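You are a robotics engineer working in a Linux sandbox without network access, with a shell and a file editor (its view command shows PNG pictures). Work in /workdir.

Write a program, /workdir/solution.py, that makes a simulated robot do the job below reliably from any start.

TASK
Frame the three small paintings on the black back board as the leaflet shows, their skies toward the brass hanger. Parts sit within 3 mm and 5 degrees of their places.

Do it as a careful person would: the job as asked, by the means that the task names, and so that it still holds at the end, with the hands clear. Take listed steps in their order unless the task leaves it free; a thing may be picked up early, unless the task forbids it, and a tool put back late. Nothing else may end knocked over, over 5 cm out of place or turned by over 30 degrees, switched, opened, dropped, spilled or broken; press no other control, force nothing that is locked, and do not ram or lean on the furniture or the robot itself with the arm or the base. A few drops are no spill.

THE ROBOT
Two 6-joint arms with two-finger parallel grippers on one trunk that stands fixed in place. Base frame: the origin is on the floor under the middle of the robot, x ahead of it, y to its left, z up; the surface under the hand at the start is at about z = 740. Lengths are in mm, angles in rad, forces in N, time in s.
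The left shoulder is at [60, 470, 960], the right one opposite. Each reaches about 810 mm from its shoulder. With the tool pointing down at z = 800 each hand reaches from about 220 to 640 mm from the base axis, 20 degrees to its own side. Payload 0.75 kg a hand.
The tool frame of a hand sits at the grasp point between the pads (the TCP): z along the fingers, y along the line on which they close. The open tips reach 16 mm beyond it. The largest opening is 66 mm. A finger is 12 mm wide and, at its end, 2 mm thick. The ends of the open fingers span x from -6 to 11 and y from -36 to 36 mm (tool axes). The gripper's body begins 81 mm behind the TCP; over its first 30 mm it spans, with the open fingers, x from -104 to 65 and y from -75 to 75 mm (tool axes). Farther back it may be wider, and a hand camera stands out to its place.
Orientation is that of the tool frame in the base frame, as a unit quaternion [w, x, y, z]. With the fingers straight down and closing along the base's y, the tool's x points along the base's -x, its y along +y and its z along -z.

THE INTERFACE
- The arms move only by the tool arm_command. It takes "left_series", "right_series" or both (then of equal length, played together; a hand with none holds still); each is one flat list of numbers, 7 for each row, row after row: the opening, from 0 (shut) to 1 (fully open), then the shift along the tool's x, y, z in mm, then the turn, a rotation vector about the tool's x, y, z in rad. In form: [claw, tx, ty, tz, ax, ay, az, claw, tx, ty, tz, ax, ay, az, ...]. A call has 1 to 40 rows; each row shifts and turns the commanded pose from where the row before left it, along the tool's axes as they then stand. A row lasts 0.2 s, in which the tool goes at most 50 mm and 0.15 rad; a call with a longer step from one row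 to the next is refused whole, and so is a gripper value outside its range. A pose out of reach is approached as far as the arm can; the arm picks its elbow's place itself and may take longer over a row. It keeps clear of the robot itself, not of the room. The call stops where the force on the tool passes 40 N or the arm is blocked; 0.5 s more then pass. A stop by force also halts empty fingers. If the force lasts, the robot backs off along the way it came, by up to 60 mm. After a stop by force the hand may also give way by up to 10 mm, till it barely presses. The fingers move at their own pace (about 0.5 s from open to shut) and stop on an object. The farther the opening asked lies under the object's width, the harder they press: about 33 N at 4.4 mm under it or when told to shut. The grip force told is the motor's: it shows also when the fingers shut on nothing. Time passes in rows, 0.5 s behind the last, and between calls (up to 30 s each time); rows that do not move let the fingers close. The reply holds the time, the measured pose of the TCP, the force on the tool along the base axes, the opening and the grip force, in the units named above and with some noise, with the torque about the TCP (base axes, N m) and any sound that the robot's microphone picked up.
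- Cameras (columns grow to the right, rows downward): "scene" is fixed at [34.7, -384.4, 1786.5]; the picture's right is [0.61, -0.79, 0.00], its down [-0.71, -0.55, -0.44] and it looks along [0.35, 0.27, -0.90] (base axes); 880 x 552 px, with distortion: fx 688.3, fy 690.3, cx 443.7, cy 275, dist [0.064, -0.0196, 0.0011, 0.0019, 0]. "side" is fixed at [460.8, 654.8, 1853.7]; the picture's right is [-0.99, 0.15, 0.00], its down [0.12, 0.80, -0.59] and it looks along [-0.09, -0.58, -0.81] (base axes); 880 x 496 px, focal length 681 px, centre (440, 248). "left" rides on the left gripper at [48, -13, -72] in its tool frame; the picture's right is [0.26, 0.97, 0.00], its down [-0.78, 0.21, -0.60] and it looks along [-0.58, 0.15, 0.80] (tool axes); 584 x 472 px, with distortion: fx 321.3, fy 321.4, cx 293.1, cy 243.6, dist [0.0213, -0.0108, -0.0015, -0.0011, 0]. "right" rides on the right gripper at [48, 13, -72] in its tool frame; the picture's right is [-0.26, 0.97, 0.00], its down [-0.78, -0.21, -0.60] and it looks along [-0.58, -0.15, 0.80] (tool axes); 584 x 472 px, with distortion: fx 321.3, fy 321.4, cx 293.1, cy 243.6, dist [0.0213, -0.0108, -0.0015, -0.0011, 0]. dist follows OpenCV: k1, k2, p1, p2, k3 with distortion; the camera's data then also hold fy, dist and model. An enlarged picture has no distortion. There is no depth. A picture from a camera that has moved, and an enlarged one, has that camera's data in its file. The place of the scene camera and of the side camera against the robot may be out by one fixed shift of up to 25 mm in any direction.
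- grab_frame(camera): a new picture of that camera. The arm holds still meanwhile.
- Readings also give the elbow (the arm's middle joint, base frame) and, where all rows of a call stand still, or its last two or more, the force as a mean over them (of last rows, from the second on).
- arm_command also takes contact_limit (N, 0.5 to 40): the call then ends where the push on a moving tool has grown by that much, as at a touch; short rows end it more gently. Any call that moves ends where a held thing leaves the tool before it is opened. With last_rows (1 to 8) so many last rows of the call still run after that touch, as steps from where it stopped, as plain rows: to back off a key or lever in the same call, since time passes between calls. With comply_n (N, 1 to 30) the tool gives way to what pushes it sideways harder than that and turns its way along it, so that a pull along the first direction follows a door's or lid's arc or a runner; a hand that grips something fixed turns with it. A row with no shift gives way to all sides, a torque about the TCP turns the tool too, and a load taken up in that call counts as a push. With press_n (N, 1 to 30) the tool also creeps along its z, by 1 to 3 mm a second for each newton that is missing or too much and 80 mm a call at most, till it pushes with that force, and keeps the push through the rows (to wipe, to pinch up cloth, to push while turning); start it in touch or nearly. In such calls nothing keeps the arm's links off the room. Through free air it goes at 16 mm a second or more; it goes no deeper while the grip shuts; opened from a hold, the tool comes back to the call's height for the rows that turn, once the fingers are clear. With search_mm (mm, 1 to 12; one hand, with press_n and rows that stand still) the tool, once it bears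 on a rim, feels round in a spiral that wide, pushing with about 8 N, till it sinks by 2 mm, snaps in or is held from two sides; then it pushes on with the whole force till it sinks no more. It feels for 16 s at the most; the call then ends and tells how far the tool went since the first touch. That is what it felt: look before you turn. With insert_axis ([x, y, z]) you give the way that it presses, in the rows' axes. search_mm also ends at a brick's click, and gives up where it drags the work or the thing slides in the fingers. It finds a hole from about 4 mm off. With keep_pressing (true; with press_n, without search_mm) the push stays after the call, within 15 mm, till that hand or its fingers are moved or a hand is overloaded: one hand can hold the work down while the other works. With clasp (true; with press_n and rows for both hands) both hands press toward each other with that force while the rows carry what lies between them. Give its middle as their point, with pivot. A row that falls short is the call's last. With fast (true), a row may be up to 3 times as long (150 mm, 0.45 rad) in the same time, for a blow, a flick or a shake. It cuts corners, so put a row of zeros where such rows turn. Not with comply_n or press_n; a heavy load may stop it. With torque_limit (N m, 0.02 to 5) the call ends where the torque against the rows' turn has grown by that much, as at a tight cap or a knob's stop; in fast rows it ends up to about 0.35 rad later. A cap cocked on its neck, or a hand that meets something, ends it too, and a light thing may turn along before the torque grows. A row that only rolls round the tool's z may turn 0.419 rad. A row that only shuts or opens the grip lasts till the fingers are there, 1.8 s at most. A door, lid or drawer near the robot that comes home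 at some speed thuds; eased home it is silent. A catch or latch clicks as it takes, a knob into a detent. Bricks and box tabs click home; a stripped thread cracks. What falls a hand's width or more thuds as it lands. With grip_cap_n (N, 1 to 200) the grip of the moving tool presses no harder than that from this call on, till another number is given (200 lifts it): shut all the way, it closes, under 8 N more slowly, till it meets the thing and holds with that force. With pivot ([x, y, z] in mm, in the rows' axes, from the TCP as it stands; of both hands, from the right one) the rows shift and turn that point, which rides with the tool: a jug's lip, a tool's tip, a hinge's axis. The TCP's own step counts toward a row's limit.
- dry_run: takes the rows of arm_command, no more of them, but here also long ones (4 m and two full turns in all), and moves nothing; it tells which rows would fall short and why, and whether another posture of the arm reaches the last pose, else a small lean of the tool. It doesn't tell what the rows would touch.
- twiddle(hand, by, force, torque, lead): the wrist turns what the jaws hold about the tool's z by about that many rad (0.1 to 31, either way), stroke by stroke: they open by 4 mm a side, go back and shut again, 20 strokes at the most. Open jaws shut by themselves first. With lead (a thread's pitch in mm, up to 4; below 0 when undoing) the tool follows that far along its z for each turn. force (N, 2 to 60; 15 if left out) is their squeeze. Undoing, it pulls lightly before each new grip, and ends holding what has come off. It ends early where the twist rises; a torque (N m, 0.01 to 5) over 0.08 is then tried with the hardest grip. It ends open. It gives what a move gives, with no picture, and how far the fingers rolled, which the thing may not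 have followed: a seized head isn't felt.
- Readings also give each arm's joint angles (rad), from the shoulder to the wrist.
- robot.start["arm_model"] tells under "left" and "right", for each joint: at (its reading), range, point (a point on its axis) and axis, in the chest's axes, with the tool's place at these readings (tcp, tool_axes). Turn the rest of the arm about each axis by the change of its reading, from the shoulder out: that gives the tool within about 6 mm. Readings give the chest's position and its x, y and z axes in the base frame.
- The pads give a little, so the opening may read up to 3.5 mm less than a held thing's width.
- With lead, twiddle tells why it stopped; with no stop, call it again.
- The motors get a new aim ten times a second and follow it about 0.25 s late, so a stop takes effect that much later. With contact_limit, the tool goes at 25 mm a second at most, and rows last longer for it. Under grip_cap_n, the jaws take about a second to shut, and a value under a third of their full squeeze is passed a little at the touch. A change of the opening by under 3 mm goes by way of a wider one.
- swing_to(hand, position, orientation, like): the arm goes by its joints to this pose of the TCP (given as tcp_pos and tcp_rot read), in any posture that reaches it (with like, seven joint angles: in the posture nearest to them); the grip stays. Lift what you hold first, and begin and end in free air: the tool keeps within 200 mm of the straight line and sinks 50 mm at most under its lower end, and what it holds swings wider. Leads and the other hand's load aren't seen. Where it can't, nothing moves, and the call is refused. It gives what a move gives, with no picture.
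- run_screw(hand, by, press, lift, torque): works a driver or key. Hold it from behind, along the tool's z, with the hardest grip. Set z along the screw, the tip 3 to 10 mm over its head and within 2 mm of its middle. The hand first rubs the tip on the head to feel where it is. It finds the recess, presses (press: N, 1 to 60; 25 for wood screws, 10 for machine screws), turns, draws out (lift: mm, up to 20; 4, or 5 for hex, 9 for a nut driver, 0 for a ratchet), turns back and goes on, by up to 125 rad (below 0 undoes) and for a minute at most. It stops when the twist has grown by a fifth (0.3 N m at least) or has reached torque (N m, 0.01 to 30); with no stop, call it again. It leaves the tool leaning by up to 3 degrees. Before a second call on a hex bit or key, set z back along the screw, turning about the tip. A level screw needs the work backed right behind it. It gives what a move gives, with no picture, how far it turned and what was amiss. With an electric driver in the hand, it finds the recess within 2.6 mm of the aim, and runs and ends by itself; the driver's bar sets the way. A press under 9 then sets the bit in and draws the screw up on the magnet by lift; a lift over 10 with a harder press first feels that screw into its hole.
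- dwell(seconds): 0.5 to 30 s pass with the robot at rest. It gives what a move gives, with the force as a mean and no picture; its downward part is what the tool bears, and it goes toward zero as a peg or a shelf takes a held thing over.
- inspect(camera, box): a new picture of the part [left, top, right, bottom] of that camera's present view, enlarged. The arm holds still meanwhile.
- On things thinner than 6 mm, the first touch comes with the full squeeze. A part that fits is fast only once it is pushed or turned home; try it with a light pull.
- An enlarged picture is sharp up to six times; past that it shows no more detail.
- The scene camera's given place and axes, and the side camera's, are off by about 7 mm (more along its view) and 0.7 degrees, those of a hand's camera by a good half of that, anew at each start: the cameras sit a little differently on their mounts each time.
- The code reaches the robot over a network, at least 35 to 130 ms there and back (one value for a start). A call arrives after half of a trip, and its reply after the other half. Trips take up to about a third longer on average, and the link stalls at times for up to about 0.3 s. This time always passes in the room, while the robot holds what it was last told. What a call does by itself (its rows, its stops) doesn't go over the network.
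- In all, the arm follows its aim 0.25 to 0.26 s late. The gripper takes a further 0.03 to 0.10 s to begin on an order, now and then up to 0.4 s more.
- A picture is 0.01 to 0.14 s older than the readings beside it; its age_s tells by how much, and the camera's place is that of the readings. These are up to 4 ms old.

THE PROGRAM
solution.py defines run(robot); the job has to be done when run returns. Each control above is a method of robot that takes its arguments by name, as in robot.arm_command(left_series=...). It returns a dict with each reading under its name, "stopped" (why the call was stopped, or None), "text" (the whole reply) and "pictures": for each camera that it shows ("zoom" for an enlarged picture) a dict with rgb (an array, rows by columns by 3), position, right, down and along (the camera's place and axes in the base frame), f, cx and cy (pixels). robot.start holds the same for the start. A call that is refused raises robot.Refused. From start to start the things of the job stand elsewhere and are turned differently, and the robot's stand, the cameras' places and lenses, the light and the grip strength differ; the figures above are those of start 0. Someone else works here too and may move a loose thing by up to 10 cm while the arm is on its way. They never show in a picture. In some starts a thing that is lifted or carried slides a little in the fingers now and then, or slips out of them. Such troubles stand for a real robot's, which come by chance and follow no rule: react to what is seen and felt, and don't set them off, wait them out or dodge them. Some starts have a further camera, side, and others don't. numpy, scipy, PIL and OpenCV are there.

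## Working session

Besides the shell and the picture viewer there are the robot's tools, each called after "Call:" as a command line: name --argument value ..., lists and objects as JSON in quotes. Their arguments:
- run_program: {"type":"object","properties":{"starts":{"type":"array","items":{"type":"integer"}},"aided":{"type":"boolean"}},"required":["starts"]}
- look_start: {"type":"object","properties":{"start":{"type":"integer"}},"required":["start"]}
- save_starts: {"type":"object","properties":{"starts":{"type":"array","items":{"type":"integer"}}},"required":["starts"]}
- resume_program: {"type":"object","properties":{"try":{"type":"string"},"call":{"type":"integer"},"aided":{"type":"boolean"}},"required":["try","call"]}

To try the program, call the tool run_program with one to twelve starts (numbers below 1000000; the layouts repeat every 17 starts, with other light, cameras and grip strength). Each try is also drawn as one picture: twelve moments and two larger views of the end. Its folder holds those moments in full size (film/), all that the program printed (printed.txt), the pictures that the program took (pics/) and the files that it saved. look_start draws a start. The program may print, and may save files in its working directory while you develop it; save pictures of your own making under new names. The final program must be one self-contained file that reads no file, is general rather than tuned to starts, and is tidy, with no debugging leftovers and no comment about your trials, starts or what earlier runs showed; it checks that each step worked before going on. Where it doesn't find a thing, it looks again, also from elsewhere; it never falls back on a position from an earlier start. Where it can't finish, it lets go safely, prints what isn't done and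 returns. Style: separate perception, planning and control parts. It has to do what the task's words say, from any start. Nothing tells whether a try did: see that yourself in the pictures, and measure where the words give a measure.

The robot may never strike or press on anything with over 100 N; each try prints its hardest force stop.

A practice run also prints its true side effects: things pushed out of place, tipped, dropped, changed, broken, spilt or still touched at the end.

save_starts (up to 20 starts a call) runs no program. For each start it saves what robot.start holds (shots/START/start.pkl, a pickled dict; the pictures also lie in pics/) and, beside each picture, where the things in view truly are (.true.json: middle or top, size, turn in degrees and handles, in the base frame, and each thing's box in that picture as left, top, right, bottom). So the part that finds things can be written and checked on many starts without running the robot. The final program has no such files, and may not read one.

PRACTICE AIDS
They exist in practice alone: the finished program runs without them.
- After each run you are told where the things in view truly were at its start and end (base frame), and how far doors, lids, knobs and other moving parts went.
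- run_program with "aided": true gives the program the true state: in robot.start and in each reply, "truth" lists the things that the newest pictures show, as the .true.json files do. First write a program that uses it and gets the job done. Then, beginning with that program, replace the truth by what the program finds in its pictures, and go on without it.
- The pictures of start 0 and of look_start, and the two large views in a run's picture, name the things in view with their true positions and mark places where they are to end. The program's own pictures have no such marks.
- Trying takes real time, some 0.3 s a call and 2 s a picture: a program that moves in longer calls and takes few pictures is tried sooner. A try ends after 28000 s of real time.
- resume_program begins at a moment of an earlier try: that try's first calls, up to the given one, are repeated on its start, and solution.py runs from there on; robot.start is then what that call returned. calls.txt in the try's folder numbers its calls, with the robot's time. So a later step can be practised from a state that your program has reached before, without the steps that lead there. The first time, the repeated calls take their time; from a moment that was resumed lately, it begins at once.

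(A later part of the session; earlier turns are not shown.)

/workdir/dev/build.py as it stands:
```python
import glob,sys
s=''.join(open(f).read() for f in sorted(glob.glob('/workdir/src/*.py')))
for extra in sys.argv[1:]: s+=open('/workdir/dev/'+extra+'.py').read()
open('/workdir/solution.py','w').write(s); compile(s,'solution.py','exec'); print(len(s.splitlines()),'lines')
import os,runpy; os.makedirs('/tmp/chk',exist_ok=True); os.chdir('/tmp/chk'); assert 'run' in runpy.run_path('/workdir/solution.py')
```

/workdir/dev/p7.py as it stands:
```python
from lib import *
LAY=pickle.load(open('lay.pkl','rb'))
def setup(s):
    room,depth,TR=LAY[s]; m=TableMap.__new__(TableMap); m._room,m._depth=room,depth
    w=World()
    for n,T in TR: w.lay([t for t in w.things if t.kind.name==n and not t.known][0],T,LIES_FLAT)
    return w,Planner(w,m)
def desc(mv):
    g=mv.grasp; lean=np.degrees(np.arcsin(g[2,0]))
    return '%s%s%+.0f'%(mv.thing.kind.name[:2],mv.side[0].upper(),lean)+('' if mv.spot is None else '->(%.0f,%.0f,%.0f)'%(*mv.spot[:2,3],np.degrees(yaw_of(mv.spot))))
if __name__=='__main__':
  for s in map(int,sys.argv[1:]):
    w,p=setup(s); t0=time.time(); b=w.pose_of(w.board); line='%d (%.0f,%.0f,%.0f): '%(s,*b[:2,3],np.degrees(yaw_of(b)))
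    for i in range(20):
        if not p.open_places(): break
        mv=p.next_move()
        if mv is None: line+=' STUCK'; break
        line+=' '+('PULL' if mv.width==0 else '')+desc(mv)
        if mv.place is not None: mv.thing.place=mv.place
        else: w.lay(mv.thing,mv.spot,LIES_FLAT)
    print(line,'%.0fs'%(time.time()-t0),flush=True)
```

```bash
cd /workdir && ls && wc -l src/*.py && grep STATE runs/027_start4*/log.txt | tail
```

```text
dev
pics
runs
shots
solution.py
src
start0
tab.py
v
   100 src/00_head.py
    50 src/10_shapes.py
   108 src/15_things.py
    66 src/20_kin.py
   274 src/30_edges.py
   124 src/35_search.py
    54 src/37_table.py
   169 src/40_world.py
   206 src/45_eyes.py
   412 src/50_plan.py
   130 src/60_control.py
   366 src/70_job.py
  2059 total
runs/027_start46/log.txt:[195] STATE short moulding True 2 [ 410. -538.  740.] 180.0
runs/027_start46/log.txt:[195] STATE short moulding True 1 [ 446. -176.  740.] 22.0
runs/027_start46/log.txt:[236] STATE long moulding True 0 [ 490. -365.  740.] 1.0
runs/027_start46/log.txt:[236] STATE long moulding True 0 [279. -10. 740.] -89.0
runs/027_start46/log.txt:[236] STATE short moulding True 0 [ 386. -485.  740.] 90.0
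runs/027_start46/log.txt:[236] STATE short moulding True 1 [ 446. -177.  740.] 22.0
runs/027_start46/log.txt:[278] STATE long moulding True 0 [ 490. -365.  740.] 1.0
runs/027_start46/log.txt:[278] STATE long moulding True 0 [279. -10. 740.] -89.0
runs/027_start46/log.txt:[278] STATE short moulding True 0 [ 386. -485.  740.] 90.0
runs/027_start46/log.txt:[278] STATE short moulding True 0 [ 433. -265.  740.] 23.0
```

```bash
cd /workdir && cat src/70_job.py
```

```text
# ======================================================================================================
# The job
# ======================================================================================================

PARKED = np.array([-1.05, -0.43, 1.99, 0.0, 1.58, 0.0])
CARRY_HEIGHT = 55.0
IN_HAND = spread((0.6, 1.0, 0.6), (1.0, 0.4, 1.0))
GRIP_WIDTHS = (spread(0.3, 0.3), spread((5, 1, 3), (1, 5, 1)), spread((14, 1.5, 7), (2, 12, 2)))
SEARCH_POINTS = ((380, 250), (560, 250), (380, 0), (560, 0), (380, -250), (560, -250), (380, -500), (560, -500))
FEELING_OFFSETS = ((0, 0), (2, 0), (-2, 0), (0, 1.5), (0, -1.5))
MOST_SETBACKS = 24
MOST_STEPS = 80


class Job:
    def __init__(self, robot):
        self.robot, self.world = robot, World()
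        self.arms = {side: Arm(robot, self.world, side) for side in SIDES}
        self.eyes = Eyes(robot, self.world)
        self.planner, self.move, self.calibrated, self.setbacks = None, None, set(), 0
        self.survey_due, self.search_due, self.handled = True, True, False

    # ----- moving about -----

    def go(self, side, tool):
        """Travel above the things: first up if need be, then by a clear route."""
        arm = self.arms[side]
        if arm.tool[2, 3] < TABLE + 100:
            arm.rise(TABLE + 115 - arm.tool[2, 3])
        arm.follow(self.planner.route(side, arm.tool, tool))

    def park(self, side):
        arm = self.arms[side]
        if np.abs(arm.joints - PARKED).max() > 0.1:
            if arm.tool[2, 3] < TABLE + 200:
                self.go(side, gaze(side, (min(arm.tool[0, 3], 450), arm.tool[1, 3]), 340))
            arm.set_opening(FULL_OPENING)
            arm.swing(PARKED)

    def make_room_for(self, side):
        self.park(SIDES[1 - SIDES.index(side)])

    # ----- looking -----

    def survey(self):
        """With the arms out of the way, check all things in the fixed cameras and look for those that are lost."""
        world, eyes = self.world, self.eyes
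        for side in SIDES:
            self.park(side)
        picture = eyes.take("scene")
        eyes.review(picture)
        for name in eyes.fixed[1:]:
            if world.lost:
                eyes.seek(eyes.take(name))
        if self.planner is None:
            known = [(thing.kind, world.pose_of(thing)) for thing in world.things if thing.known]
            if not known:
                raise Trouble("nothing was found on the table")
            self.planner = Planner(world, TableMap(picture, world.camera(picture), known))
        self.planner.blocked.clear()
        self.survey_due, self.search_due, self.handled = False, True, False

    def search(self):
        """Look for lost things with the hands' cameras, from over the table."""
        for point in SEARCH_POINTS:
            if self.world.lost:
                side = nearer_side(pose((*point, 0)))
                self.make_room_for(side)
                self.go(side, gaze(side, point, 330, -0.2))
                self.eyes.seek(self.eyes.take(side), area_around(point, 180))
        self.search_due = False

    def calibrate(self, side):
        """Learn an arm's joint errors from a few looks at the board and its surroundings."""
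        world, eyes = self.world, self.eyes
        middle = world.pose_of(world.board)[:3, 3]
        self.make_room_for(side)
        for look, view in enumerate(((330, -0.2, 0), (270, -0.1, 0.5), (270, -0.3, -0.5))):
            self.arms[side].travel(gaze(side, middle, *view))
            picture = eyes.take(side)
            eyes.calibrate(picture)
            if not (look and eyes.track(picture, world.board) or eyes.find(picture, world.board, area_around(middle, 140))):
                raise Trouble("the board is not where it was seen")
            self.track_others(picture, world.board)
        self.calibrated.add(side)

    def track_others(self, picture, but):
        for thing in self.world.things:
            if thing.loose and thing is not but and self.eyes.in_view(picture, thing) > 0.8:
                self.eyes.track(picture, thing, [spread(0.7, 0.5)])

    def look_at(self, side, thing, needed=True):
        """Refine a thing's pose from the hand. Raises Trouble if it has moved by much, or is needed and not seen."""
        before, picture = self.world.pose_of(thing), self.eyes.take(side)
        if not self.eyes.track(picture, thing) and needed:
            thing.known = thing is self.world.board
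            raise Trouble(f"the {thing.kind.name} is not where it was seen")
        step = difference(before, self.world.pose_of(thing))
        if np.linalg.norm(step[:3]) > 20 or np.linalg.norm(step[3:]) > deg(10):
            raise Trouble(f"the {thing.kind.name} has moved")
        return picture

    def check_grip(self, part, picture):
        if not self.eyes.track(picture, part, GRIP_WIDTHS):
            raise Trouble(f"the {part.kind.name} is not in the hand as it was")

    def sits(self, move):
        """Look from above whether a part sits at its place."""
        world, arm = self.world, self.arms[move.side]
        arm.set_opening(FULL_OPENING)
        view = within_reach(move.side, raised(world.pose_of(world.board) @ move.place @ move.grasp, 90))
        if distance_between(arm.tool, view) < 30:
            arm.travel(view)
        else:
            self.go(move.side, view)
        move.thing.place = move.place
        return self.eyes.check_seat(self.look_at(move.side, world.board, needed=False), move.thing)

    # ----- handling -----

    def opening_for(self, move):
        """The opening around a thing: narrower on the board, where other parts stand close by."""
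        on_board = self.world.pose_of(move.thing)[2, 3] > TABLE + 5
        return min(move.width + (10 if on_board and move.width < 30 else 16), FULL_OPENING)

    def reach_for(self, move):
        """Bring the open fingers down around a thing, looking at it on the way."""
        world, arm, thing = self.world, self.arms[move.side], move.thing
        arm.set_opening(FULL_OPENING)
        self.go(move.side, within_reach(move.side, raised(world.pose_of(thing) @ move.grasp, 120)))
        self.track_others(self.look_at(move.side, thing), thing)
        arm.travel(raised(world.pose_of(thing) @ move.grasp, 40))
        self.look_at(move.side, thing)
        arm.set_opening(self.opening_for(move))
        grasp, self.handled = world.pose_of(thing) @ move.grasp, True
        arm.travel(raised(grasp, 24))
        arm.creep(raised(grasp, 1), tolerance=2.0)
        if arm.tool[2, 3] > grasp[2, 3] + 5:
            raise Trouble(f"the fingers did not get down around the {thing.kind.name}")

    def close_on(self, move):
        arm = self.arms[move.side]
        arm.grip(0)
        if not -4 < arm.opening - move.width < 2:
            raise Trouble(f"the fingers did not close on the {move.thing.kind.name}")

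    def take(self, move):
        world, arm, part = self.world, self.arms[move.side], move.thing
        self.reach_for(move)
        self.close_on(move)
        held = inverse(arm.tool) @ world.pose_of(part)
        square = Rotation.from_rotvec(np.cross(held[:3, 1], (0, np.sign(held[1, 1]), 0))).as_matrix()
        world.hold(part, move.side, pose(held[:3, 3] * (1, 0, 1), square @ held[:3, :3]), IN_HAND)
        if not move.tip:
            self.check_grip(part, self.eyes.take(move.side))

    def tool_for(self, part, at):
        return within_reach(part.holder, at @ inverse(self.world.in_hand(part)), REACH + 6)

    def carry(self, part, at):
        """Lift a held part and bring it, level, over a pose."""
        arm = self.arms[part.holder]
        arm.travel(self.tool_for(part, flattened(self.world.pose_of(part), TABLE + CARRY_HEIGHT)))
        goal = self.tool_for(part, flattened(at, TABLE + CARRY_HEIGHT))
        arm.follow(self.planner.route(part.holder, arm.tool, goal, apply(self.world.in_hand(part), outline_of(part.kind))))

    def let_go(self, move):
        world, arm = self.world, self.arms[move.side]
        arm.relax()
        world.lay(move.thing, world.pose_of(move.thing), spread(1.5, 1.5))
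        arm.grip(self.opening_for(move))
        arm.rise(30, pace=2.5)

    def lower(self, move, goal):
        """Lower a held part the last of its way to the table."""
        world, part = self.world, move.thing
        self.arms[move.side].creep(goal, world.in_hand(part), 5.0, 200)
        if world.pose_of(part)[2, 3] > goal[2, 3] + 8 and len(self.planner.blocked) < 3:
            self.planner.blocked.append((part.kind, move.spot))
            raise Trouble(f"something lies where the {part.kind.name} was to be laid")

    def lay_down(self, move):
        world, arm, part = self.world, self.arms[move.side], move.thing
        self.carry(part, move.spot)
        self.eyes.track(self.eyes.take(move.side), part, GRIP_WIDTHS)
        arm.travel(self.tool_for(part, raised(move.spot, 14)))
        self.lower(move, raised(move.spot, -1))
        self.let_go(move)
        world.lay(part, flattened(world.pose_of(part), TABLE), LIES_FLAT)

    def tip_over(self, move):
        """Tip a held moulding over its edge till it falls on by itself, and draw the fingers out."""
        world, arm, part = self.world, self.arms[move.side], move.thing
        self.carry(part, move.spot)
        arm.follow([self.tool_for(part, raised(move.spot @ tipped(part.kind, share), CARRY_HEIGHT - 35 * share))
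                    for share in eased(18)])
        self.lower(move, move.spot @ tipped(part.kind, 1))
        world.lay(part, move.spot, MOVED_FLAT)
        part.known, self.survey_due = False, True
        arm.grip(move.width + 6)
        arm.follow([arm.tool @ pose((0, 0, -50 * share)) for share in eased(14)])

    def insert(self, move):
        """Lower a held part over its block or pins, feeling about if it lands on them."""
        world, arm, part = self.world, self.arms[move.side], move.thing
        is_painting = part.kind in PAINTINGS
        rim, reach = (BLOCK_TOP if is_painting else PIN_TOP) - SLAB, 85 if part.kind is LONG else 45

        def place_at(x, y, height):
            return world.pose_of(world.board) @ move.place @ pose((x, y, height))

        def look(needed=False):
            self.check_grip(part, self.look_at(move.side, world.board, needed))

        def height():
            return apply(inverse(place_at(0, 0, 0)) @ world.pose_of(part), corners_of(part.kind))[:, 2].max()

        view = place_at(0, 0 if is_painting else 36, 70)
        self.carry(part, view)
        for attempt in range(3):
            arm.travel(self.tool_for(part, view))
            look(needed=True)
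            arm.travel(self.tool_for(part, place_at(0, 0, 35)))
            arm.travel(self.tool_for(part, place_at(0, 0, rim + 16)))
            look()
            arm.creep(place_at(0, 0, rim + 6), world.in_hand(part), 1.2, reach)
            look()
            if height() > rim + 14:
                raise Trouble(f"something is in the way of the {part.kind.name}")
            for x, y in FEELING_OFFSETS:
                arm.creep(place_at(x, y, 0), world.in_hand(part), 0.9, reach, 10 if x or y else 24, LIGHT_LAG)
                if height() < rim - 2:
                    break
            trace("down", 1, difference(place_at(0, 0, 0), world.pose_of(part)))
            arm.push(4)
            look()
            trace("push", round(height(), 1), difference(place_at(0, 0, 0), world.pose_of(part)))
            if height() < rim - 2:
                return
            arm.rise(30)
            world.loosen(part, SLID_IN_HAND / 4)
        raise Trouble(f"the {part.kind.name} does not go into its place")

    def fit_in(self, move):
        if self.world.misfit(move.thing, move.place) < 12 and self.sits(move):
            return
        self.take(move)
        self.insert(move)
        self.let_go(move)
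        if not self.sits(move):
            raise Trouble(f"the {move.thing.kind.name} does not sit at its place")

    def slide(self, move, grasp):
        """Move the hand as if it slid a thing over the table to its spot."""
        start = self.world.pose_of(move.thing)
        count = int((distance_between(start, move.spot) + 150 * abs(turn_between(start, move.spot))) / 10) + 2
        self.arms[move.side].follow([blend(start, move.spot, share) @ grasp for share in eased(count)], free=False)
        self.arms[move.side].relax()

    def drag_board(self, move):
        world, arm, board = self.world, self.arms[move.side], self.world.board
        self.reach_for(move)
        arm.push(1.5)
        self.close_on(move)
        grasp = inverse(world.pose_of(board)) @ arm.tool
        self.slide(move, grasp)
        world.lay(board, flattened(arm.tool @ inverse(grasp), TABLE), LIES_FLAT + spread((2.5, 2.5, 0), (0, 0, 2.5)))
        arm.grip(self.opening_for(move))
        arm.rise(100)
        self.look_at(move.side, board)

    def pull(self, move):
        """Draw a part nearer with the shut fingers pressed on its top."""
        world, arm, part = self.world, self.arms[move.side], move.thing
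        arm.set_opening(FULL_OPENING)
        self.go(move.side, gaze(move.side, world.pose_of(part)[:3, 3], 240, -0.35))
        self.look_at(move.side, part)
        arm.set_opening(0)
        touch = world.pose_of(part) @ move.grasp
        self.go(move.side, within_reach(move.side, raised(touch, 45), REACH))
        arm.travel(raised(touch, 8))
        arm.creep(raised(touch, -6), tolerance=4.0, reach=0, lag=LIGHT_LAG)
        self.slide(move, raised(move.grasp, -8))
        arm.rise(60)
        part.known, self.survey_due = False, True

    # ----- the course of the job -----

    def do(self, move):
        self.make_room_for(move.side)
        if move.thing is self.world.board:
            self.drag_board(move)
        elif move.width == 0:
            self.pull(move)
        elif move.tip:
            self.take(move)
            self.tip_over(move)
        elif move.place is None:
            self.take(move)
            self.lay_down(move)
        else:
            self.fit_in(move)

    def free_hands(self):
        """After a setback: lay down what is still held, and take the fingers off what they touch."""
        world, move = self.world, self.move
        arm, thing = self.arms[move.side], move.thing
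        if thing.holder and arm.opening > move.width - 8:
            move = self.planner.lay_aside(thing, world.pose_of(world.board), DEAD_END)
            self.lay_down(move or Move(0, thing, thing.holder, None, self.move.width,
                                       spot=flattened(world.pose_of(thing), TABLE)))
        elif thing.holder:
            world.lay(thing, flattened(world.pose_of(thing), TABLE), LIES_FLAT)
            thing.known = False
        elif move.width and arm.opening > move.width - 8:
            arm.grip(max(self.opening_for(move), min(arm.opening + 6, FULL_OPENING)))
        self.move = None

    def step(self):
        """Do the next thing that is due. Returns False once nothing more can be done."""
        world = self.world
        if self.move:
            self.free_hands()
        elif self.survey_due or self.handled and not self.planner.open_places():
            self.survey()
        elif world.board.known and len(self.calibrated) < len(SIDES):
            self.calibrate(next(side for side in SIDES if side not in self.calibrated))
        elif world.lost and self.search_due:
            self.search()
        else:
            self.move = self.planner.next_move() if world.board.known and self.planner.open_places() else None
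            if not self.move:
                self.survey_due = self.handled
                return self.survey_due
            self.do(self.move)
            self.move = None
        return True

    def attempt(self, action):
        """Run an action. After a setback the things are looked at again, and the grasp that failed is distrusted."""
        try:
            return action()
        except (Trouble, self.robot.Refused) as trouble:
            print(f"Setback: {trouble}.")
            self.setbacks, self.survey_due = self.setbacks + 1, True
            if self.move:
                self.planner.failures.append(self.move)
            return True

    def run(self):
        for _ in range(MOST_STEPS):
            if self.setbacks >= MOST_SETBACKS or not self.attempt(self.step):
                break
        for _ in range(4):
            if self.move:
                self.attempt(self.free_hands)
        for side in SIDES:
            self.attempt(lambda: self.park(side))
        missing = [part.kind.name + ("" if part.known else " (not found)") for part in self.world.parts
                   if part.place is None]
        print("Not done, these parts are not in place: " + ", ".join(missing) if missing else "The triptych is framed.")


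def run(robot):
    Job(robot).run()
```

```bash
cd /workdir && python3 dev/build.py debug && cat dev/debug.py && cd dev && timeout 550 python3 p7.py 17 18 19 20 21 22 23 24 25 26 27 28 29 30 31 32 33 2>&1 | tail -60 | cut -c1-220
```

```text
2157 lines


# ---------------- development only ----------------
import pickle, time, traceback
np.set_printoptions(precision=2, suppress=True, linewidth=220)
_CAP = 1100; MOST_SETBACKS = 8
_LOG = open("log.txt", "w"); _STATE = {"call": 0, "pic": 0, "truth": [], "t": 0}
def trace(*a):
    if a and a[0] in ("down", "push"): a = (a[0], a[1], a[2] * [1, 1, 1, 57.3, 57.3, 57.3])
    print(f"[{_STATE['call']}]", *a, file=_LOG, flush=True)
class _Robot:
    def __init__(s, r): s.r = r; s.start = r.start; s.Refused = r.Refused; _STATE["truth"] = r.start.get("truth", [])
    def __getattr__(s, n):
        def f(**k):
            if _STATE["call"] > _CAP: raise RuntimeError("call cap")
            _STATE["call"] += 1; rep = getattr(s.r, n)(**k)
            if rep.get("stopped"): trace("STOPPED", rep["stopped"], rep["text"][:300])
            elif n == "arm_command" and not rep["text"].startswith("t:"): trace("TEXT", rep["text"].split("\nt:")[0][:200])
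            if "truth" in rep and rep.get("pictures"): _STATE["truth"] = rep["truth"]
            if rep.get("pictures"): _STATE["pic"] += 1
            return rep
        return f
def _truth(thing, at):
    best = None
    for tr in _STATE["truth"]:
        n = tr["name"].replace(" frame", "")
        if n != thing.kind.name: continue
        T = flat_pose(*tr["centre"][:2], tr["foot_top_z"][0], deg(tr["yaw"]))
        T = T @ pose((0, -13, 0)) if thing.kind is BOARD else T @ flat_pose(0, 0, 0, deg(90)) if thing.kind in PAINTINGS else T
        d = difference(T, at) * [1, 1, 1, 57.3, 57.3, 57.3]
        if best is None or np.linalg.norm(d[:3]) < np.linalg.norm(best[:3]): best = d
    return "" if best is None else f"err {best.round(1)}"
_fit, _accept, _follow, _do, _cal = Eyes.fit, Eyes.accept, Arm.follow, Job.do, Eyes.calibrate
_SNAPS = {}
def _snap(eyes, picture):
    w = eyes.world; places = [p for step in STEPS for _, p in step]
    _SNAPS[_STATE["call"]] = dict(k=getattr(picture, "k", _STATE["pic"]), name=picture.name, gains=dict(eyes.gains), value=list(w.value.values()), cov=np.float32(w.covariance), joints=dict(w.read_joints), opening=dict(w.opening), truth=_STATE["truth"],
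        things=[(t.known, t.holder, None if t.place is None else [p is t.place for p in places].index(True)) for t in w.things], rolled=[([t.kind.upright] + t.kind.upright.rolled).index(t.kind) for t in w.things])
_prep = Eyes.prepare
def _dprep(s, picture):
    picture.k = _STATE["pic"]; picture = _prep(s, picture); _snap(s, picture); return picture
Eyes.prepare = _dprep
def _dfit(s, picture, thing, kind, at, cov):
    if not hasattr(picture, "fits"): picture.fits = []; picture.call = _STATE["call"]; _snap(s, picture)
    f = _fit(s, picture, thing, kind, at, cov)
    picture.fits.append(f)
    trace(f"  fit {picture.name} {thing.kind.name[:5]}{'' if kind is kind.upright else '@%d' % kind.upright.rolled.index(kind)}{'*' if thing.holder else ''} sup {f.support:.2f} wk {f.weakest:.2f} n {f.count:.0f} lk {f.likeness:.2f} v {f.in_view:.2f} d", difference(at, f.at) * [1, 1, 1, 57.3, 57.3, 57.3])
    im = picture.raw[:, :, ::-1].copy()
    for g in picture.fits:
        if g.samples is None: continue
        e = g.samples
        for p, a in zip(picture.distort(e.pixels + e.normal * (e.found * e.agrees)[:, None]), e.agrees):
            cv2.circle(im, tuple(int(v) for v in np.rint((p - 0.5) * 16)), 18, (0, 255, 0) if a else (0, 0, 255), -1, cv2.LINE_AA, 4)
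    cv2.imwrite(f"fit_{picture.call:03d}.jpg", im)
    return f
def _daccept(s, picture, thing, fit):
    m = s.world.surprise(picture, thing, fit); _accept(s, picture, thing, fit)
    r = s.world.rows[thing]
    trace(f"     surprise {m:.0f} sd", np.sqrt(np.diag(s.world.covariance[r, r])) * [1, 1, 1, 57.3, 57.3, 57.3], _truth(thing, s.world.pose_of(thing)))
def _dfollow(s, tools, free=True):
    q0 = s.joints; _follow(s, tools, free); T = np.asarray(tools)[-1]; g = s.world.joints_to_read(s.side, T)
    trace(f"  mv {s.side[0]} n{len(tools)} to", T[:3, 3].round(), "miss", (s.tool - T)[:3, 3].round(1), "dq", np.round(1000 * (g - q0)).astype(int), "e", np.round(1000 * (s.joints - g), 1))
_creep, _nudge = Arm.creep, Arm.nudge
def _dcreep(s, goal, held=np.eye(4), *a, **k):
    hist = []
    def note():
        e = difference(goal, s.tool @ held); v = goal[:3, :3] @ e[:3] if goal[2, 2] < 0.99 else e[:3]
        hist.append(f"{v[0]:.1f},{v[1]:.1f},{v[2]:.1f}/{1000 * e[5]:.0f}")
    def nudge(a, b): _nudge(s, a, b); note()
    note(); s.nudge = nudge
    try: ok = _creep(s, goal, held, *a, **k)
    finally: del s.nudge
    trace("  creep", (s.tool @ held)[2, 3] < goal[2, 3] + 1, len(hist) - 1, "z", goal[2, 3].round(), " ".join(hist)); return ok
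Arm.creep = _dcreep
def _ddo(s, mv):
    trace("MOVE", mv.thing.kind.name, mv.side, f"lean {np.degrees(np.arcsin(mv.grasp[2, 0])):.0f} off {mv.grasp[0, 3]:.0f} cost {mv.cost:.1f}", "place" if mv.spot is None else (mv.spot[:2, 3], np.degrees(yaw_of(mv.spot)).round()))
    _do(s, mv)
def _dcal(s, picture):
    ok = _cal(s, picture); trace("  mount", picture.name, ok, difference(CAMERA_MOUNT[picture.name], s.world.value[picture.name]) * [1, 1, 1, 57.3, 57.3, 57.3], "joints", np.round(1000 * s.world.value["joints", picture.name])); return ok
_seat = Eyes.check_seat
def _dseat(s, picture, part):
    wanted = s.world.expect(picture, s.world.board)[0] @ part.place
    ok = _seat(s, picture, part); f = picture.fits[-1]
    trace("  SEAT", picture.name, part.kind.name, ok, "shift %.1f" % (f.apparent_shift(wanted) if f.samples is not None else -1)); return ok
Eyes.check_seat = _dseat
_print = print
def print(*a, **k):
    if "file" in k: return _print(*a, **k)
    trace("PRINT", *a); _print(f"[{_STATE['call']}]", str(a[0])[:70])
Eyes.fit, Eyes.accept, Arm.follow, Job.do, Eyes.calibrate = _dfit, _daccept, _dfollow, _ddo, _dcal
_run = run
def run(robot):
    t0 = time.time()
    try: _run(_Robot(robot))
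    except Exception:
        trace(traceback.format_exc()); print(traceback.format_exc()[-70:])
    pickle.dump(_SNAPS, open("snaps.pkl", "wb"))
    trace("real time", time.time() - t0, "cpu", time.process_time())
17 (421,-138,-70):  foL+0->(365,40,23) foR+10 laL+0->(365,40,-158) laR+10 fiL+18->(365,40,-158) fiR+10 loR+0 loR+0 shR+0 shR+0 12s
18 (497,-87,-5):  baR+0->(460,-40,60) fiL+10 laL-18 foL+18->(315,140,90) foR+25 loR+0 loR-10 shR+0 shR+0->(315,40,-90) shL-10 8s
19 (435,-130,-90):  laR+0 fiL+0->(265,40,90) fiR+0 foL+0->(290,40,45) foR+0 loR+0 loR+0 shR+0 PULLshR-20->(511,-167,101) shR+10 4s
20 (515,6,-172):  loL+0->(315,240,-90) baL+12->(400,0,180) fiL+0 laL-10 foL+18 loL+0 loR+0 shR+0 shR+25 11s
21 (519,-79,-112):  loR+0->(340,-385,-90) baR+0->(360,-80,-90) foL+0 laL+18 fiL+10->(315,140,-90) fiR+25 loR+0 loR+0 shR+0 shR+10 11s
22 (544,-167,22):  baR+0->(460,-200,0) laL+0->(390,90,-158) laR+18 foL+10->(390,90,23) foR+18 fiL+18->(390,90,23) fiR+18 loR+0 loR+18 shR+0 shR+10 8s
23 (509,-47,-85):  baR+12->(480,20,-105) foL-10 laL+10 fiL+25 loL+0 loR+18 shR+0 shR+0->(340,15,68) shL+0 6s
24 (528,-23,-97):  loR+0->(290,-310,90) baR+12->(440,0,-120) foL-10 laL-10 fiL+18 loR-10 loR+10 shR+0 shR-10->(340,90,68) shL+0 11s
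25 (515,-70,-85):  loR+0->(290,-260,-90) baR+0->(400,-20,180) fiL+0 laL+10 foL+18 loR+0 loR-10 shR+0 shR-18 11s
26 (479,-100,-97):  loR+0->(290,-260,-67) baR+0->(380,0,0) foL+0 laL+0 fiL-10 loR+0 loR+0->(340,-460,135) loR-18 shR+0 shR+18 14s
27 (499,-87,-86):  baR+0->(460,-100,-90) laL+0->(315,140,90) laR+25 foL+0->(465,140,-135) foL+25 PULLfiL-30->(598,274,24) fiL+0->(390,115,45) fiR+25 loR+0 loR+10 shR+0 shR+18 11s
28 (506,-137,15):  baR+0->(460,-180,-15) laL+0->(390,15,-90) laR+10 foL+0->(390,15,-90) foR+10 PULLfiL-15->(499,146,-150) fiL+0->(390,15,90) fiR+10 loR+0 loR+0 shR+0 shR+0 11s
29 (467,2,5):  loR+0->(265,-260,-90) baR+0->(360,-20,0) laL+0 foL+10 fiL+10 loR+0 loR+10 shR+0 shR+18 15s
30 (521,-10,-178):  laL+0->(340,290,0) baL+12->(400,100,105) laL+0 fiL+0 foL+10 loL-10 loR+10 shR+10 shR+0->(340,-110,-67) shL-18 11s
31 (576,-31,-8):  shR-10->(615,-460,23) baR+22->(520,-220,-15) laL+10->(465,15,90) laR+18 PULLfiL-25->(587,335,112) fiL+10->(465,15,90) fiR+18 PULLfoL-30->(589,310,66) foL+10->(465,40,68) foR+18 loR+0 loR+0 shR+0 shR+10 
32 (479,-41,-75):  loR+0->(565,-310,-113) baR-12->(400,-40,0) foL-10 laL+10 fiL+25 loR+0 loR+10 shR+0 shR+18 10s
33 (462,-90,-75):  loR+0->(265,-260,90) baR+0->(360,-20,0) foL+0 laL+0 fiL+10 loR+0 loR+10 shR+0 shR+10 14s
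```

```bash
cd /workdir && cat src/00_head.py src/10_shapes.py src/15_things.py src/20_kin.py
```

```text
"""Frame the triptych: three paintings onto the back board, then the long and the short mouldings.

Sections: geometry and shapes, kinematics, perception, planning, control, the job.
Lengths are in mm and angles in rad. Poses are 4 x 4 matrices in the base frame unless named otherwise.
"""
import itertools

import cv2
import numpy as np
from scipy.fft import irfft2, next_fast_len, rfft2
from scipy.ndimage import gaussian_filter1d, maximum_filter1d
from scipy.optimize import linprog
from scipy.spatial.transform import Rotation

deg = np.radians


# ======================================================================================================
# Geometry
# ======================================================================================================

def rot(axis, angle):
    """The rotation about an axis, for one angle or an array of them."""
    c, s = np.cos(angle), np.sin(angle)
    i, j = {"x": (1, 2), "y": (2, 0), "z": (0, 1)}[axis]
    matrix = np.tile(np.eye(3), (*np.shape(angle), 1, 1))
    matrix[..., i, i], matrix[..., i, j], matrix[..., j, i], matrix[..., j, j] = c, -s, s, c
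    return matrix


def pose(position=(0, 0, 0), rotation=np.eye(3)):
    matrix = np.tile(np.eye(4), (*np.shape(position)[:-1], 1, 1))
    matrix[..., :3, 3], matrix[..., :3, :3] = position, rotation
    return matrix


def flat_pose(x, y, z, yaw):
    return pose(np.stack(np.broadcast_arrays(x, y, z), -1), rot("z", yaw))


def inverse(matrix):
    back = np.swapaxes(matrix[..., :3, :3], -1, -2)
    return pose(-(back @ matrix[..., :3, 3:])[..., 0], back)


def apply(matrix, points):
    """Points carried by a pose. With many poses, the points form a list and each pose carries all of them."""
    shift = matrix[:3, 3] if matrix.ndim == 2 else matrix[..., None, :3, 3]
    return np.asarray(points, float) @ np.swapaxes(matrix[..., :3, :3], -1, -2) + shift


def yaw_of(matrix):
    return np.arctan2(matrix[..., 1, 0] - matrix[..., 0, 1], matrix[..., 0, 0] + matrix[..., 1, 1])


def tilt_of(matrix):
    return np.arccos(np.clip(matrix[2, 2], -1, 1))


def wrap(angle):
    return (angle + np.pi) % (2 * np.pi) - np.pi


def nudged(matrix, step):
    """The pose moved by step = (shift, rotation vector), both along its own axes."""
    return matrix @ pose(step[:3], Rotation.from_rotvec(step[3:]).as_matrix())


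def difference(start, end):
    """The step that nudges start into end."""
    relative = inverse(start) @ end
    return np.r_[relative[:3, 3], Rotation.from_matrix(relative[:3, :3]).as_rotvec()]


def adjoint(matrix):
    """Turns a step along a pose's own axes into the same motion along the axes in which the pose is given."""
    turn = matrix[:3, :3]
    return np.block([[turn, np.cross(matrix[:3, 3], turn.T).T], [np.zeros((3, 3)), turn]])


def spread(shift, turn):
    """A covariance of steps from their standard deviations in mm and degrees."""
    return np.diag(np.r_[np.ones(3) * shift, deg(np.ones(3) * turn)] ** 2)


def flattened(matrix, z):
    return flat_pose(matrix[0, 3], matrix[1, 3], z, yaw_of(matrix))


def raised(matrix, height):
    return pose((0, 0, height)) @ matrix


def rectangle(x0, x1, y0, y1):
    return np.array([(x0, y0), (x1, y0), (x1, y1), (x0, y1)], float)


def ring(outline, z):
    return np.c_[outline, np.full(len(outline), float(z))]


class Solid:
    """A convex solid through stacked rings of corners, with the colours that its faces roughly show.

    The rings listed as faint lie in shade or between like colours, so their edges are not looked for.
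    """

    def __init__(self, rings, top, side=None, paint=None, faint=()):
        rings = np.array(rings, float)
        levels, count = rings.shape[:2]
        faces = [rings[0], rings[-1]]
        faces += [rings[[k, k, k + 1, k + 1], [i, (i + 1) % count, (i + 1) % count, i]]
                  for k in range(levels - 1) for i in range(count)]
        centres = np.array([face.mean(0) for face in faces])
        normals = np.array([np.cross(face, np.roll(face, -1, 0)).sum(0) for face in faces])
        normals /= np.linalg.norm(normals, axis=1, keepdims=True)
        self.corners = rings.reshape(-1, 3)
        normals *= np.sign(((centres - self.corners.mean(0)) * normals).sum(1))[:, None]
        self.normals, self.offsets = normals, (normals * centres).sum(1)
        lit = np.clip(normals[:, 2:], 0, 1)
        self.colours = lit * np.array(top) + (1 - lit) * np.array(0.5 * np.array(top) if side is None else side)
        self.paint = paint
        edges, self.edge_faces = [], []
        for k, i in itertools.product(range(levels), range(count)):
            if k not in faint:
                edges.append(rings[k, [i, (i + 1) % count]])
                below, above = 2 + (k - 1) * count + i, 2 + k * count + i
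                self.edge_faces.append((below if k else 0, above if k < levels - 1 else 1))
            if k < levels - 1:
                edges.append(rings[[k, k + 1], i])
                self.edge_faces.append((2 + k * count + (i - 1) % count, 2 + k * count + i))
        self.edges, self.edge_faces = np.array(edges), np.array(self.edge_faces)

    def cast(self, origin, rays):
        """Distance along each ray to the solid (inf for a miss) and the face that it enters."""
        slope = rays @ self.normals.T
        slope[np.abs(slope) < 1e-9] = 1e-9
        distance = (self.offsets - self.normals @ origin) / slope
        entering = np.where(slope < 0, distance, -np.inf)
        face = entering.argmax(1)
        near = entering[np.arange(len(rays)), face]
        hit = (near > 0) & (near < np.where(slope > 0, distance, np.inf).min(1))
        return np.where(hit, near, np.inf), face

    def colour_at(self, faces, points):
        colours = self.colours[faces]
        if self.paint is not None:
            colours = np.where((faces == 1)[:, None], self.paint(points), colours)
        return colours


# ======================================================================================================
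# Shapes of the things and of the fingers
# ======================================================================================================

TABLE = 740.0
TABLE_COLOUR = (150, 152, 152)
SLAB = 11.0
BLOCK_TOP = 18.3
PIN_TOP = 21.0
FINGER_TIP = 15.6


class Kind:
    """A kind of thing, lying one way up. Its frame sits under its middle, with x along its length."""

    def __init__(self, name, solids, half, height):
        self.name, self.solids, self.half, self.height = name, solids, np.array(half, float), height
        self.bounds = np.abs(np.concatenate([solid.corners for solid in solids])[:, :2]).max(0)
        self.upright, self.rolled = self, []


def painting(name, side, borders, colours):
    """A painting with its sky toward +x; the colours are those of its bands between the borders."""
    foot, canvas = rectangle(-48, 48, -27, 27), rectangle(-47.85, 47.85, -26.85, 26.85)

    def paint(points):
        return np.array(colours, float)[np.searchsorted(borders, points[:, 0])]

    return Kind(name, [Solid([ring(foot, 0), ring(canvas, 18)], colours[0], side, paint)], (48, 27), 18.0)


def moulding(name, half):
    """A mitred moulding with its gold lip toward +y.

    After a fall it may lie on its outer side, its inner side or its face. Each of these rolled kinds comes
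    a quarter turn nearer to upright when it is tipped toward its +y.
    """
    def mitred(y0, y1):
        return np.array([(y0 + 11 - half, y0), (half - 11 - y0, y0), (half - 11 - y1, y1), (y1 + 11 - half, y1)])

    def lying(frame, half_width, height):
        pieces = ((mitred(-10.96, 10.96), (0, 19), (115, 85, 75), (50, 35, 28)),
                  (mitred(6.12, 10.38), (19, 20.6), (240, 205, 105), (150, 110, 35)))
        return Kind(name, [Solid([apply(frame, ring(outline, z)) for z in levels], top, side)
                           for outline, levels, top, side in pieces], (half, half_width), height)

    kind = lying(np.eye(4), 11, 20.6)
    kind.rolled = [lying(pose((0, 9.5, 11), rot("x", deg(90))), 9.5, 22),
                   lying(pose((0, 9.5, 11), rot("x", deg(90)) @ rot("z", np.pi)), 9.5, 22),
                   lying(pose((0, -0.9, 20), rot("x", deg(5.3)) @ rot("y", np.pi)), 11, 21)]
    for rolled in kind.rolled:
        rolled.upright = kind
    return kind


def back_board():
    """The board with its hanger toward +y, three blocks and eight pins."""
    slab, hanger = rectangle(-132.9, 132.9, -83.9, 83.9), rectangle(-14, 14, 83.9, 110)
    solids = [Solid([ring(slab, 1.5), ring(slab, SLAB)], (70, 68, 68), (30, 30, 30), faint=(0,)),
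              Solid([ring(hanger, 2.8), ring(hanger, 5.9)], (190, 145, 50))]
    for x in (-70, 0, 70):
        foot, top = rectangle(x - 19.65, x + 19.65, -40.7, 40.7), rectangle(x - 17.85, x + 17.85, -38.9, 38.9)
        solids.append(Solid([ring(foot, SLAB), ring(foot, 15.6), ring(top, BLOCK_TOP)],
                            (235, 190, 135), (150, 110, 70), faint=(0,)))
    angles = np.arange(10) * np.pi / 5
    circle = np.c_[np.cos(angles), np.sin(angles)]
    for place, signs in itertools.product(((85, 73), (122, 42)), itertools.product((-1, 1), repeat=2)):
        centre = np.multiply(place, signs)
        solids.append(Solid([ring(centre + radius * circle, z) for radius, z in ((3, SLAB), (3, 19), (2, PIN_TOP))],
                            (215, 170, 120), (190, 145, 100), faint=(0,)))
    return Kind("back board", solids, (133, 84), PIN_TOP)


def fingers(opening):
    """The two finger wedges in the tool's frame, then two rough solids for what the fingers' roots hide."""
    dark, solids = (35, 35, 33), []
    tip, root = rectangle(-2.35, 7.6, 0, 1.78), rectangle(-20.25, 17.78, 4.91, 24.03)
    for sign in (1, -1):
        solids.append(Solid([ring((outline + (0, opening / 2)) * (1, sign), z)
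                             for outline, z in ((tip, FINGER_TIP), (root, -35))], dark, dark))
    x, z = np.array([(18, -33), (24.5, -38), (27.5, -46), (26, -55), (22, -75), (-26, -75), (-27, -50), (-19.5, -33)]).T
    for sign in (1, -1):
        solids.append(Solid([np.c_[x, np.full(len(x), sign * (opening / 2 + y)), z] for y in (5, 26)],
                            dark, dark, faint=(0, 1)))
    return solids


BOARD = back_board()
FOREST = painting("forest painting", (27, 56, 32), (12, 18, 34),
                  ((80, 148, 88), (90, 120, 135), (170, 202, 205), (150, 195, 230)))
LAKE = painting("lake painting", (23, 43, 79), (1, 18), ((100, 158, 228), (115, 132, 195), (190, 220, 250)))
FIELD = painting("field painting", (106, 86, 23), (7, 14), ((250, 220, 73), (120, 130, 160), (243, 230, 180)))
LONG = moulding("long moulding", 131.8)
SHORT = moulding("short moulding", 82.9)
PAINTINGS = (FOREST, LAKE, FIELD)

# The leaflet's steps: each lists its parts with their places in the board's frame.
STEPS = (
    [(kind, flat_pose(x, 0, SLAB, deg(90))) for kind, x in zip(PAINTINGS, (-70, 0, 70))],
    [(LONG, flat_pose(0, -73, SLAB, 0)), (LONG, flat_pose(0, 73, SLAB, deg(180)))],
    [(SHORT, flat_pose(-122, 0, SLAB, deg(-90))), (SHORT, flat_pose(122, 0, SLAB, deg(90)))],
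)

CAMERA_MOUNT = {
    "left": pose((48.2, -12.7, -73.2), Rotation.from_rotvec([-0.5441, -0.4186, 1.2652]).as_matrix()),
    "right": pose((48.4, 12.9, -72.9), Rotation.from_rotvec([-0.4477, -0.5830, 1.7601]).as_matrix()),
}

# ======================================================================================================
# Kinematics
# ======================================================================================================

SIDES = ("left", "right")
MIRROR = {"left": -1, "right": 1}
SHOULDER = {"left": np.array([60.0, 470.0, 960.0]), "right": np.array([60.0, -470.0, 960.0])}
UPPER_ARM = np.array([59.55, 0.0, 300.0])
FOREARM = 300.0
HAND = 199.75
JOINT_LOW = np.array([-3.05, -1.81, 0.23, -3.05, -1.83, -3.05])
JOINT_HIGH = np.array([3.05, 1.22, 3.10, 3.05, 2.19, 3.05])


def chain(side, joints):
    """The points and axes of the six joints, and the tool's pose."""
    sign = MIRROR[side]
    point, turn, points, axes = SHOULDER[side], np.eye(3), [], []
    links = ((0, 0, 0), UPPER_ARM, (0, 0, FOREARM), (0, 0, 0), (0, 0, 0), (0, 0, HAND))
    for angle, axis, link in zip(joints, "zyyzyz", links):
        points.append(point)
        axes.append(sign * turn[:, 2] if axis == "z" else turn[:, 1])
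        turn = turn @ rot(axis, sign * angle if axis == "z" else angle)
        point = point + turn @ link
    return np.array(points), np.array(axes), pose(point, turn)


def forward(side, joints):
    return chain(side, joints)[2]


def wrist_of(side, tool):
    return tool[..., :3, 3] - HAND * tool[..., :3, 2] - SHOULDER[side]


def joints_for(side, tool):
    """Joint angles for one pose or many, with the elbow up; stretched where a pose is out of reach."""
    sign, (x, y, z) = MIRROR[side], np.moveaxis(wrist_of(side, tool), -1, 0)
    upper, kink = np.linalg.norm(UPPER_ARM), np.arctan2(UPPER_ARM[0], UPPER_ARM[2])
    waist = np.arctan2(y, x)
    bend = np.arccos(np.clip((x * x + y * y + z * z - upper ** 2 - FOREARM ** 2) / (2 * upper * FOREARM), -1, 1))
    lift = np.arctan2(np.hypot(x, y), z) - np.arctan2(FOREARM * np.sin(bend), upper + FOREARM * np.cos(bend))
    rest = rot("y", -lift - bend) @ rot("z", -waist) @ tool[..., :3, :3]
    return np.stack([sign * waist, lift - kink, bend + kink, sign * np.arctan2(rest[..., 1, 2], rest[..., 0, 2]),
                     np.arccos(np.clip(rest[..., 2, 2], -1, 1)),
                     sign * np.arctan2(rest[..., 2, 1], -rest[..., 2, 0])], -1)


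def tool_jacobian(side, joints):
    """The tool's step, along its own axes, per radian of each joint."""
    points, axes, tool = chain(side, joints)
    return np.r_[(np.cross(axes, tool[:3, 3] - points) @ tool[:3, :3]).T, (axes @ tool[:3, :3]).T]


def sharpened(side, joints, tool):
    """Joint angles made more exact by the finer figures for the tool's pose."""
    weight = np.repeat((1 / 0.1, 1 / 0.001), 3)
    system = np.r_[weight[:, None] * tool_jacobian(side, joints), np.eye(6) / 0.002]
    miss = np.r_[weight * difference(forward(side, joints), tool), np.zeros(6)]
    return joints + np.linalg.lstsq(system, miss, rcond=None)[0]


def joints_in(reading, side):
    tool = pose(reading[side + "_tcp_pos"], Rotation.from_quat(np.roll(reading[side + "_tcp_rot"], -1)).as_matrix())
    return sharpened(side, np.delete(np.array(reading[side + "_joint angles"], float), 2), tool)
```

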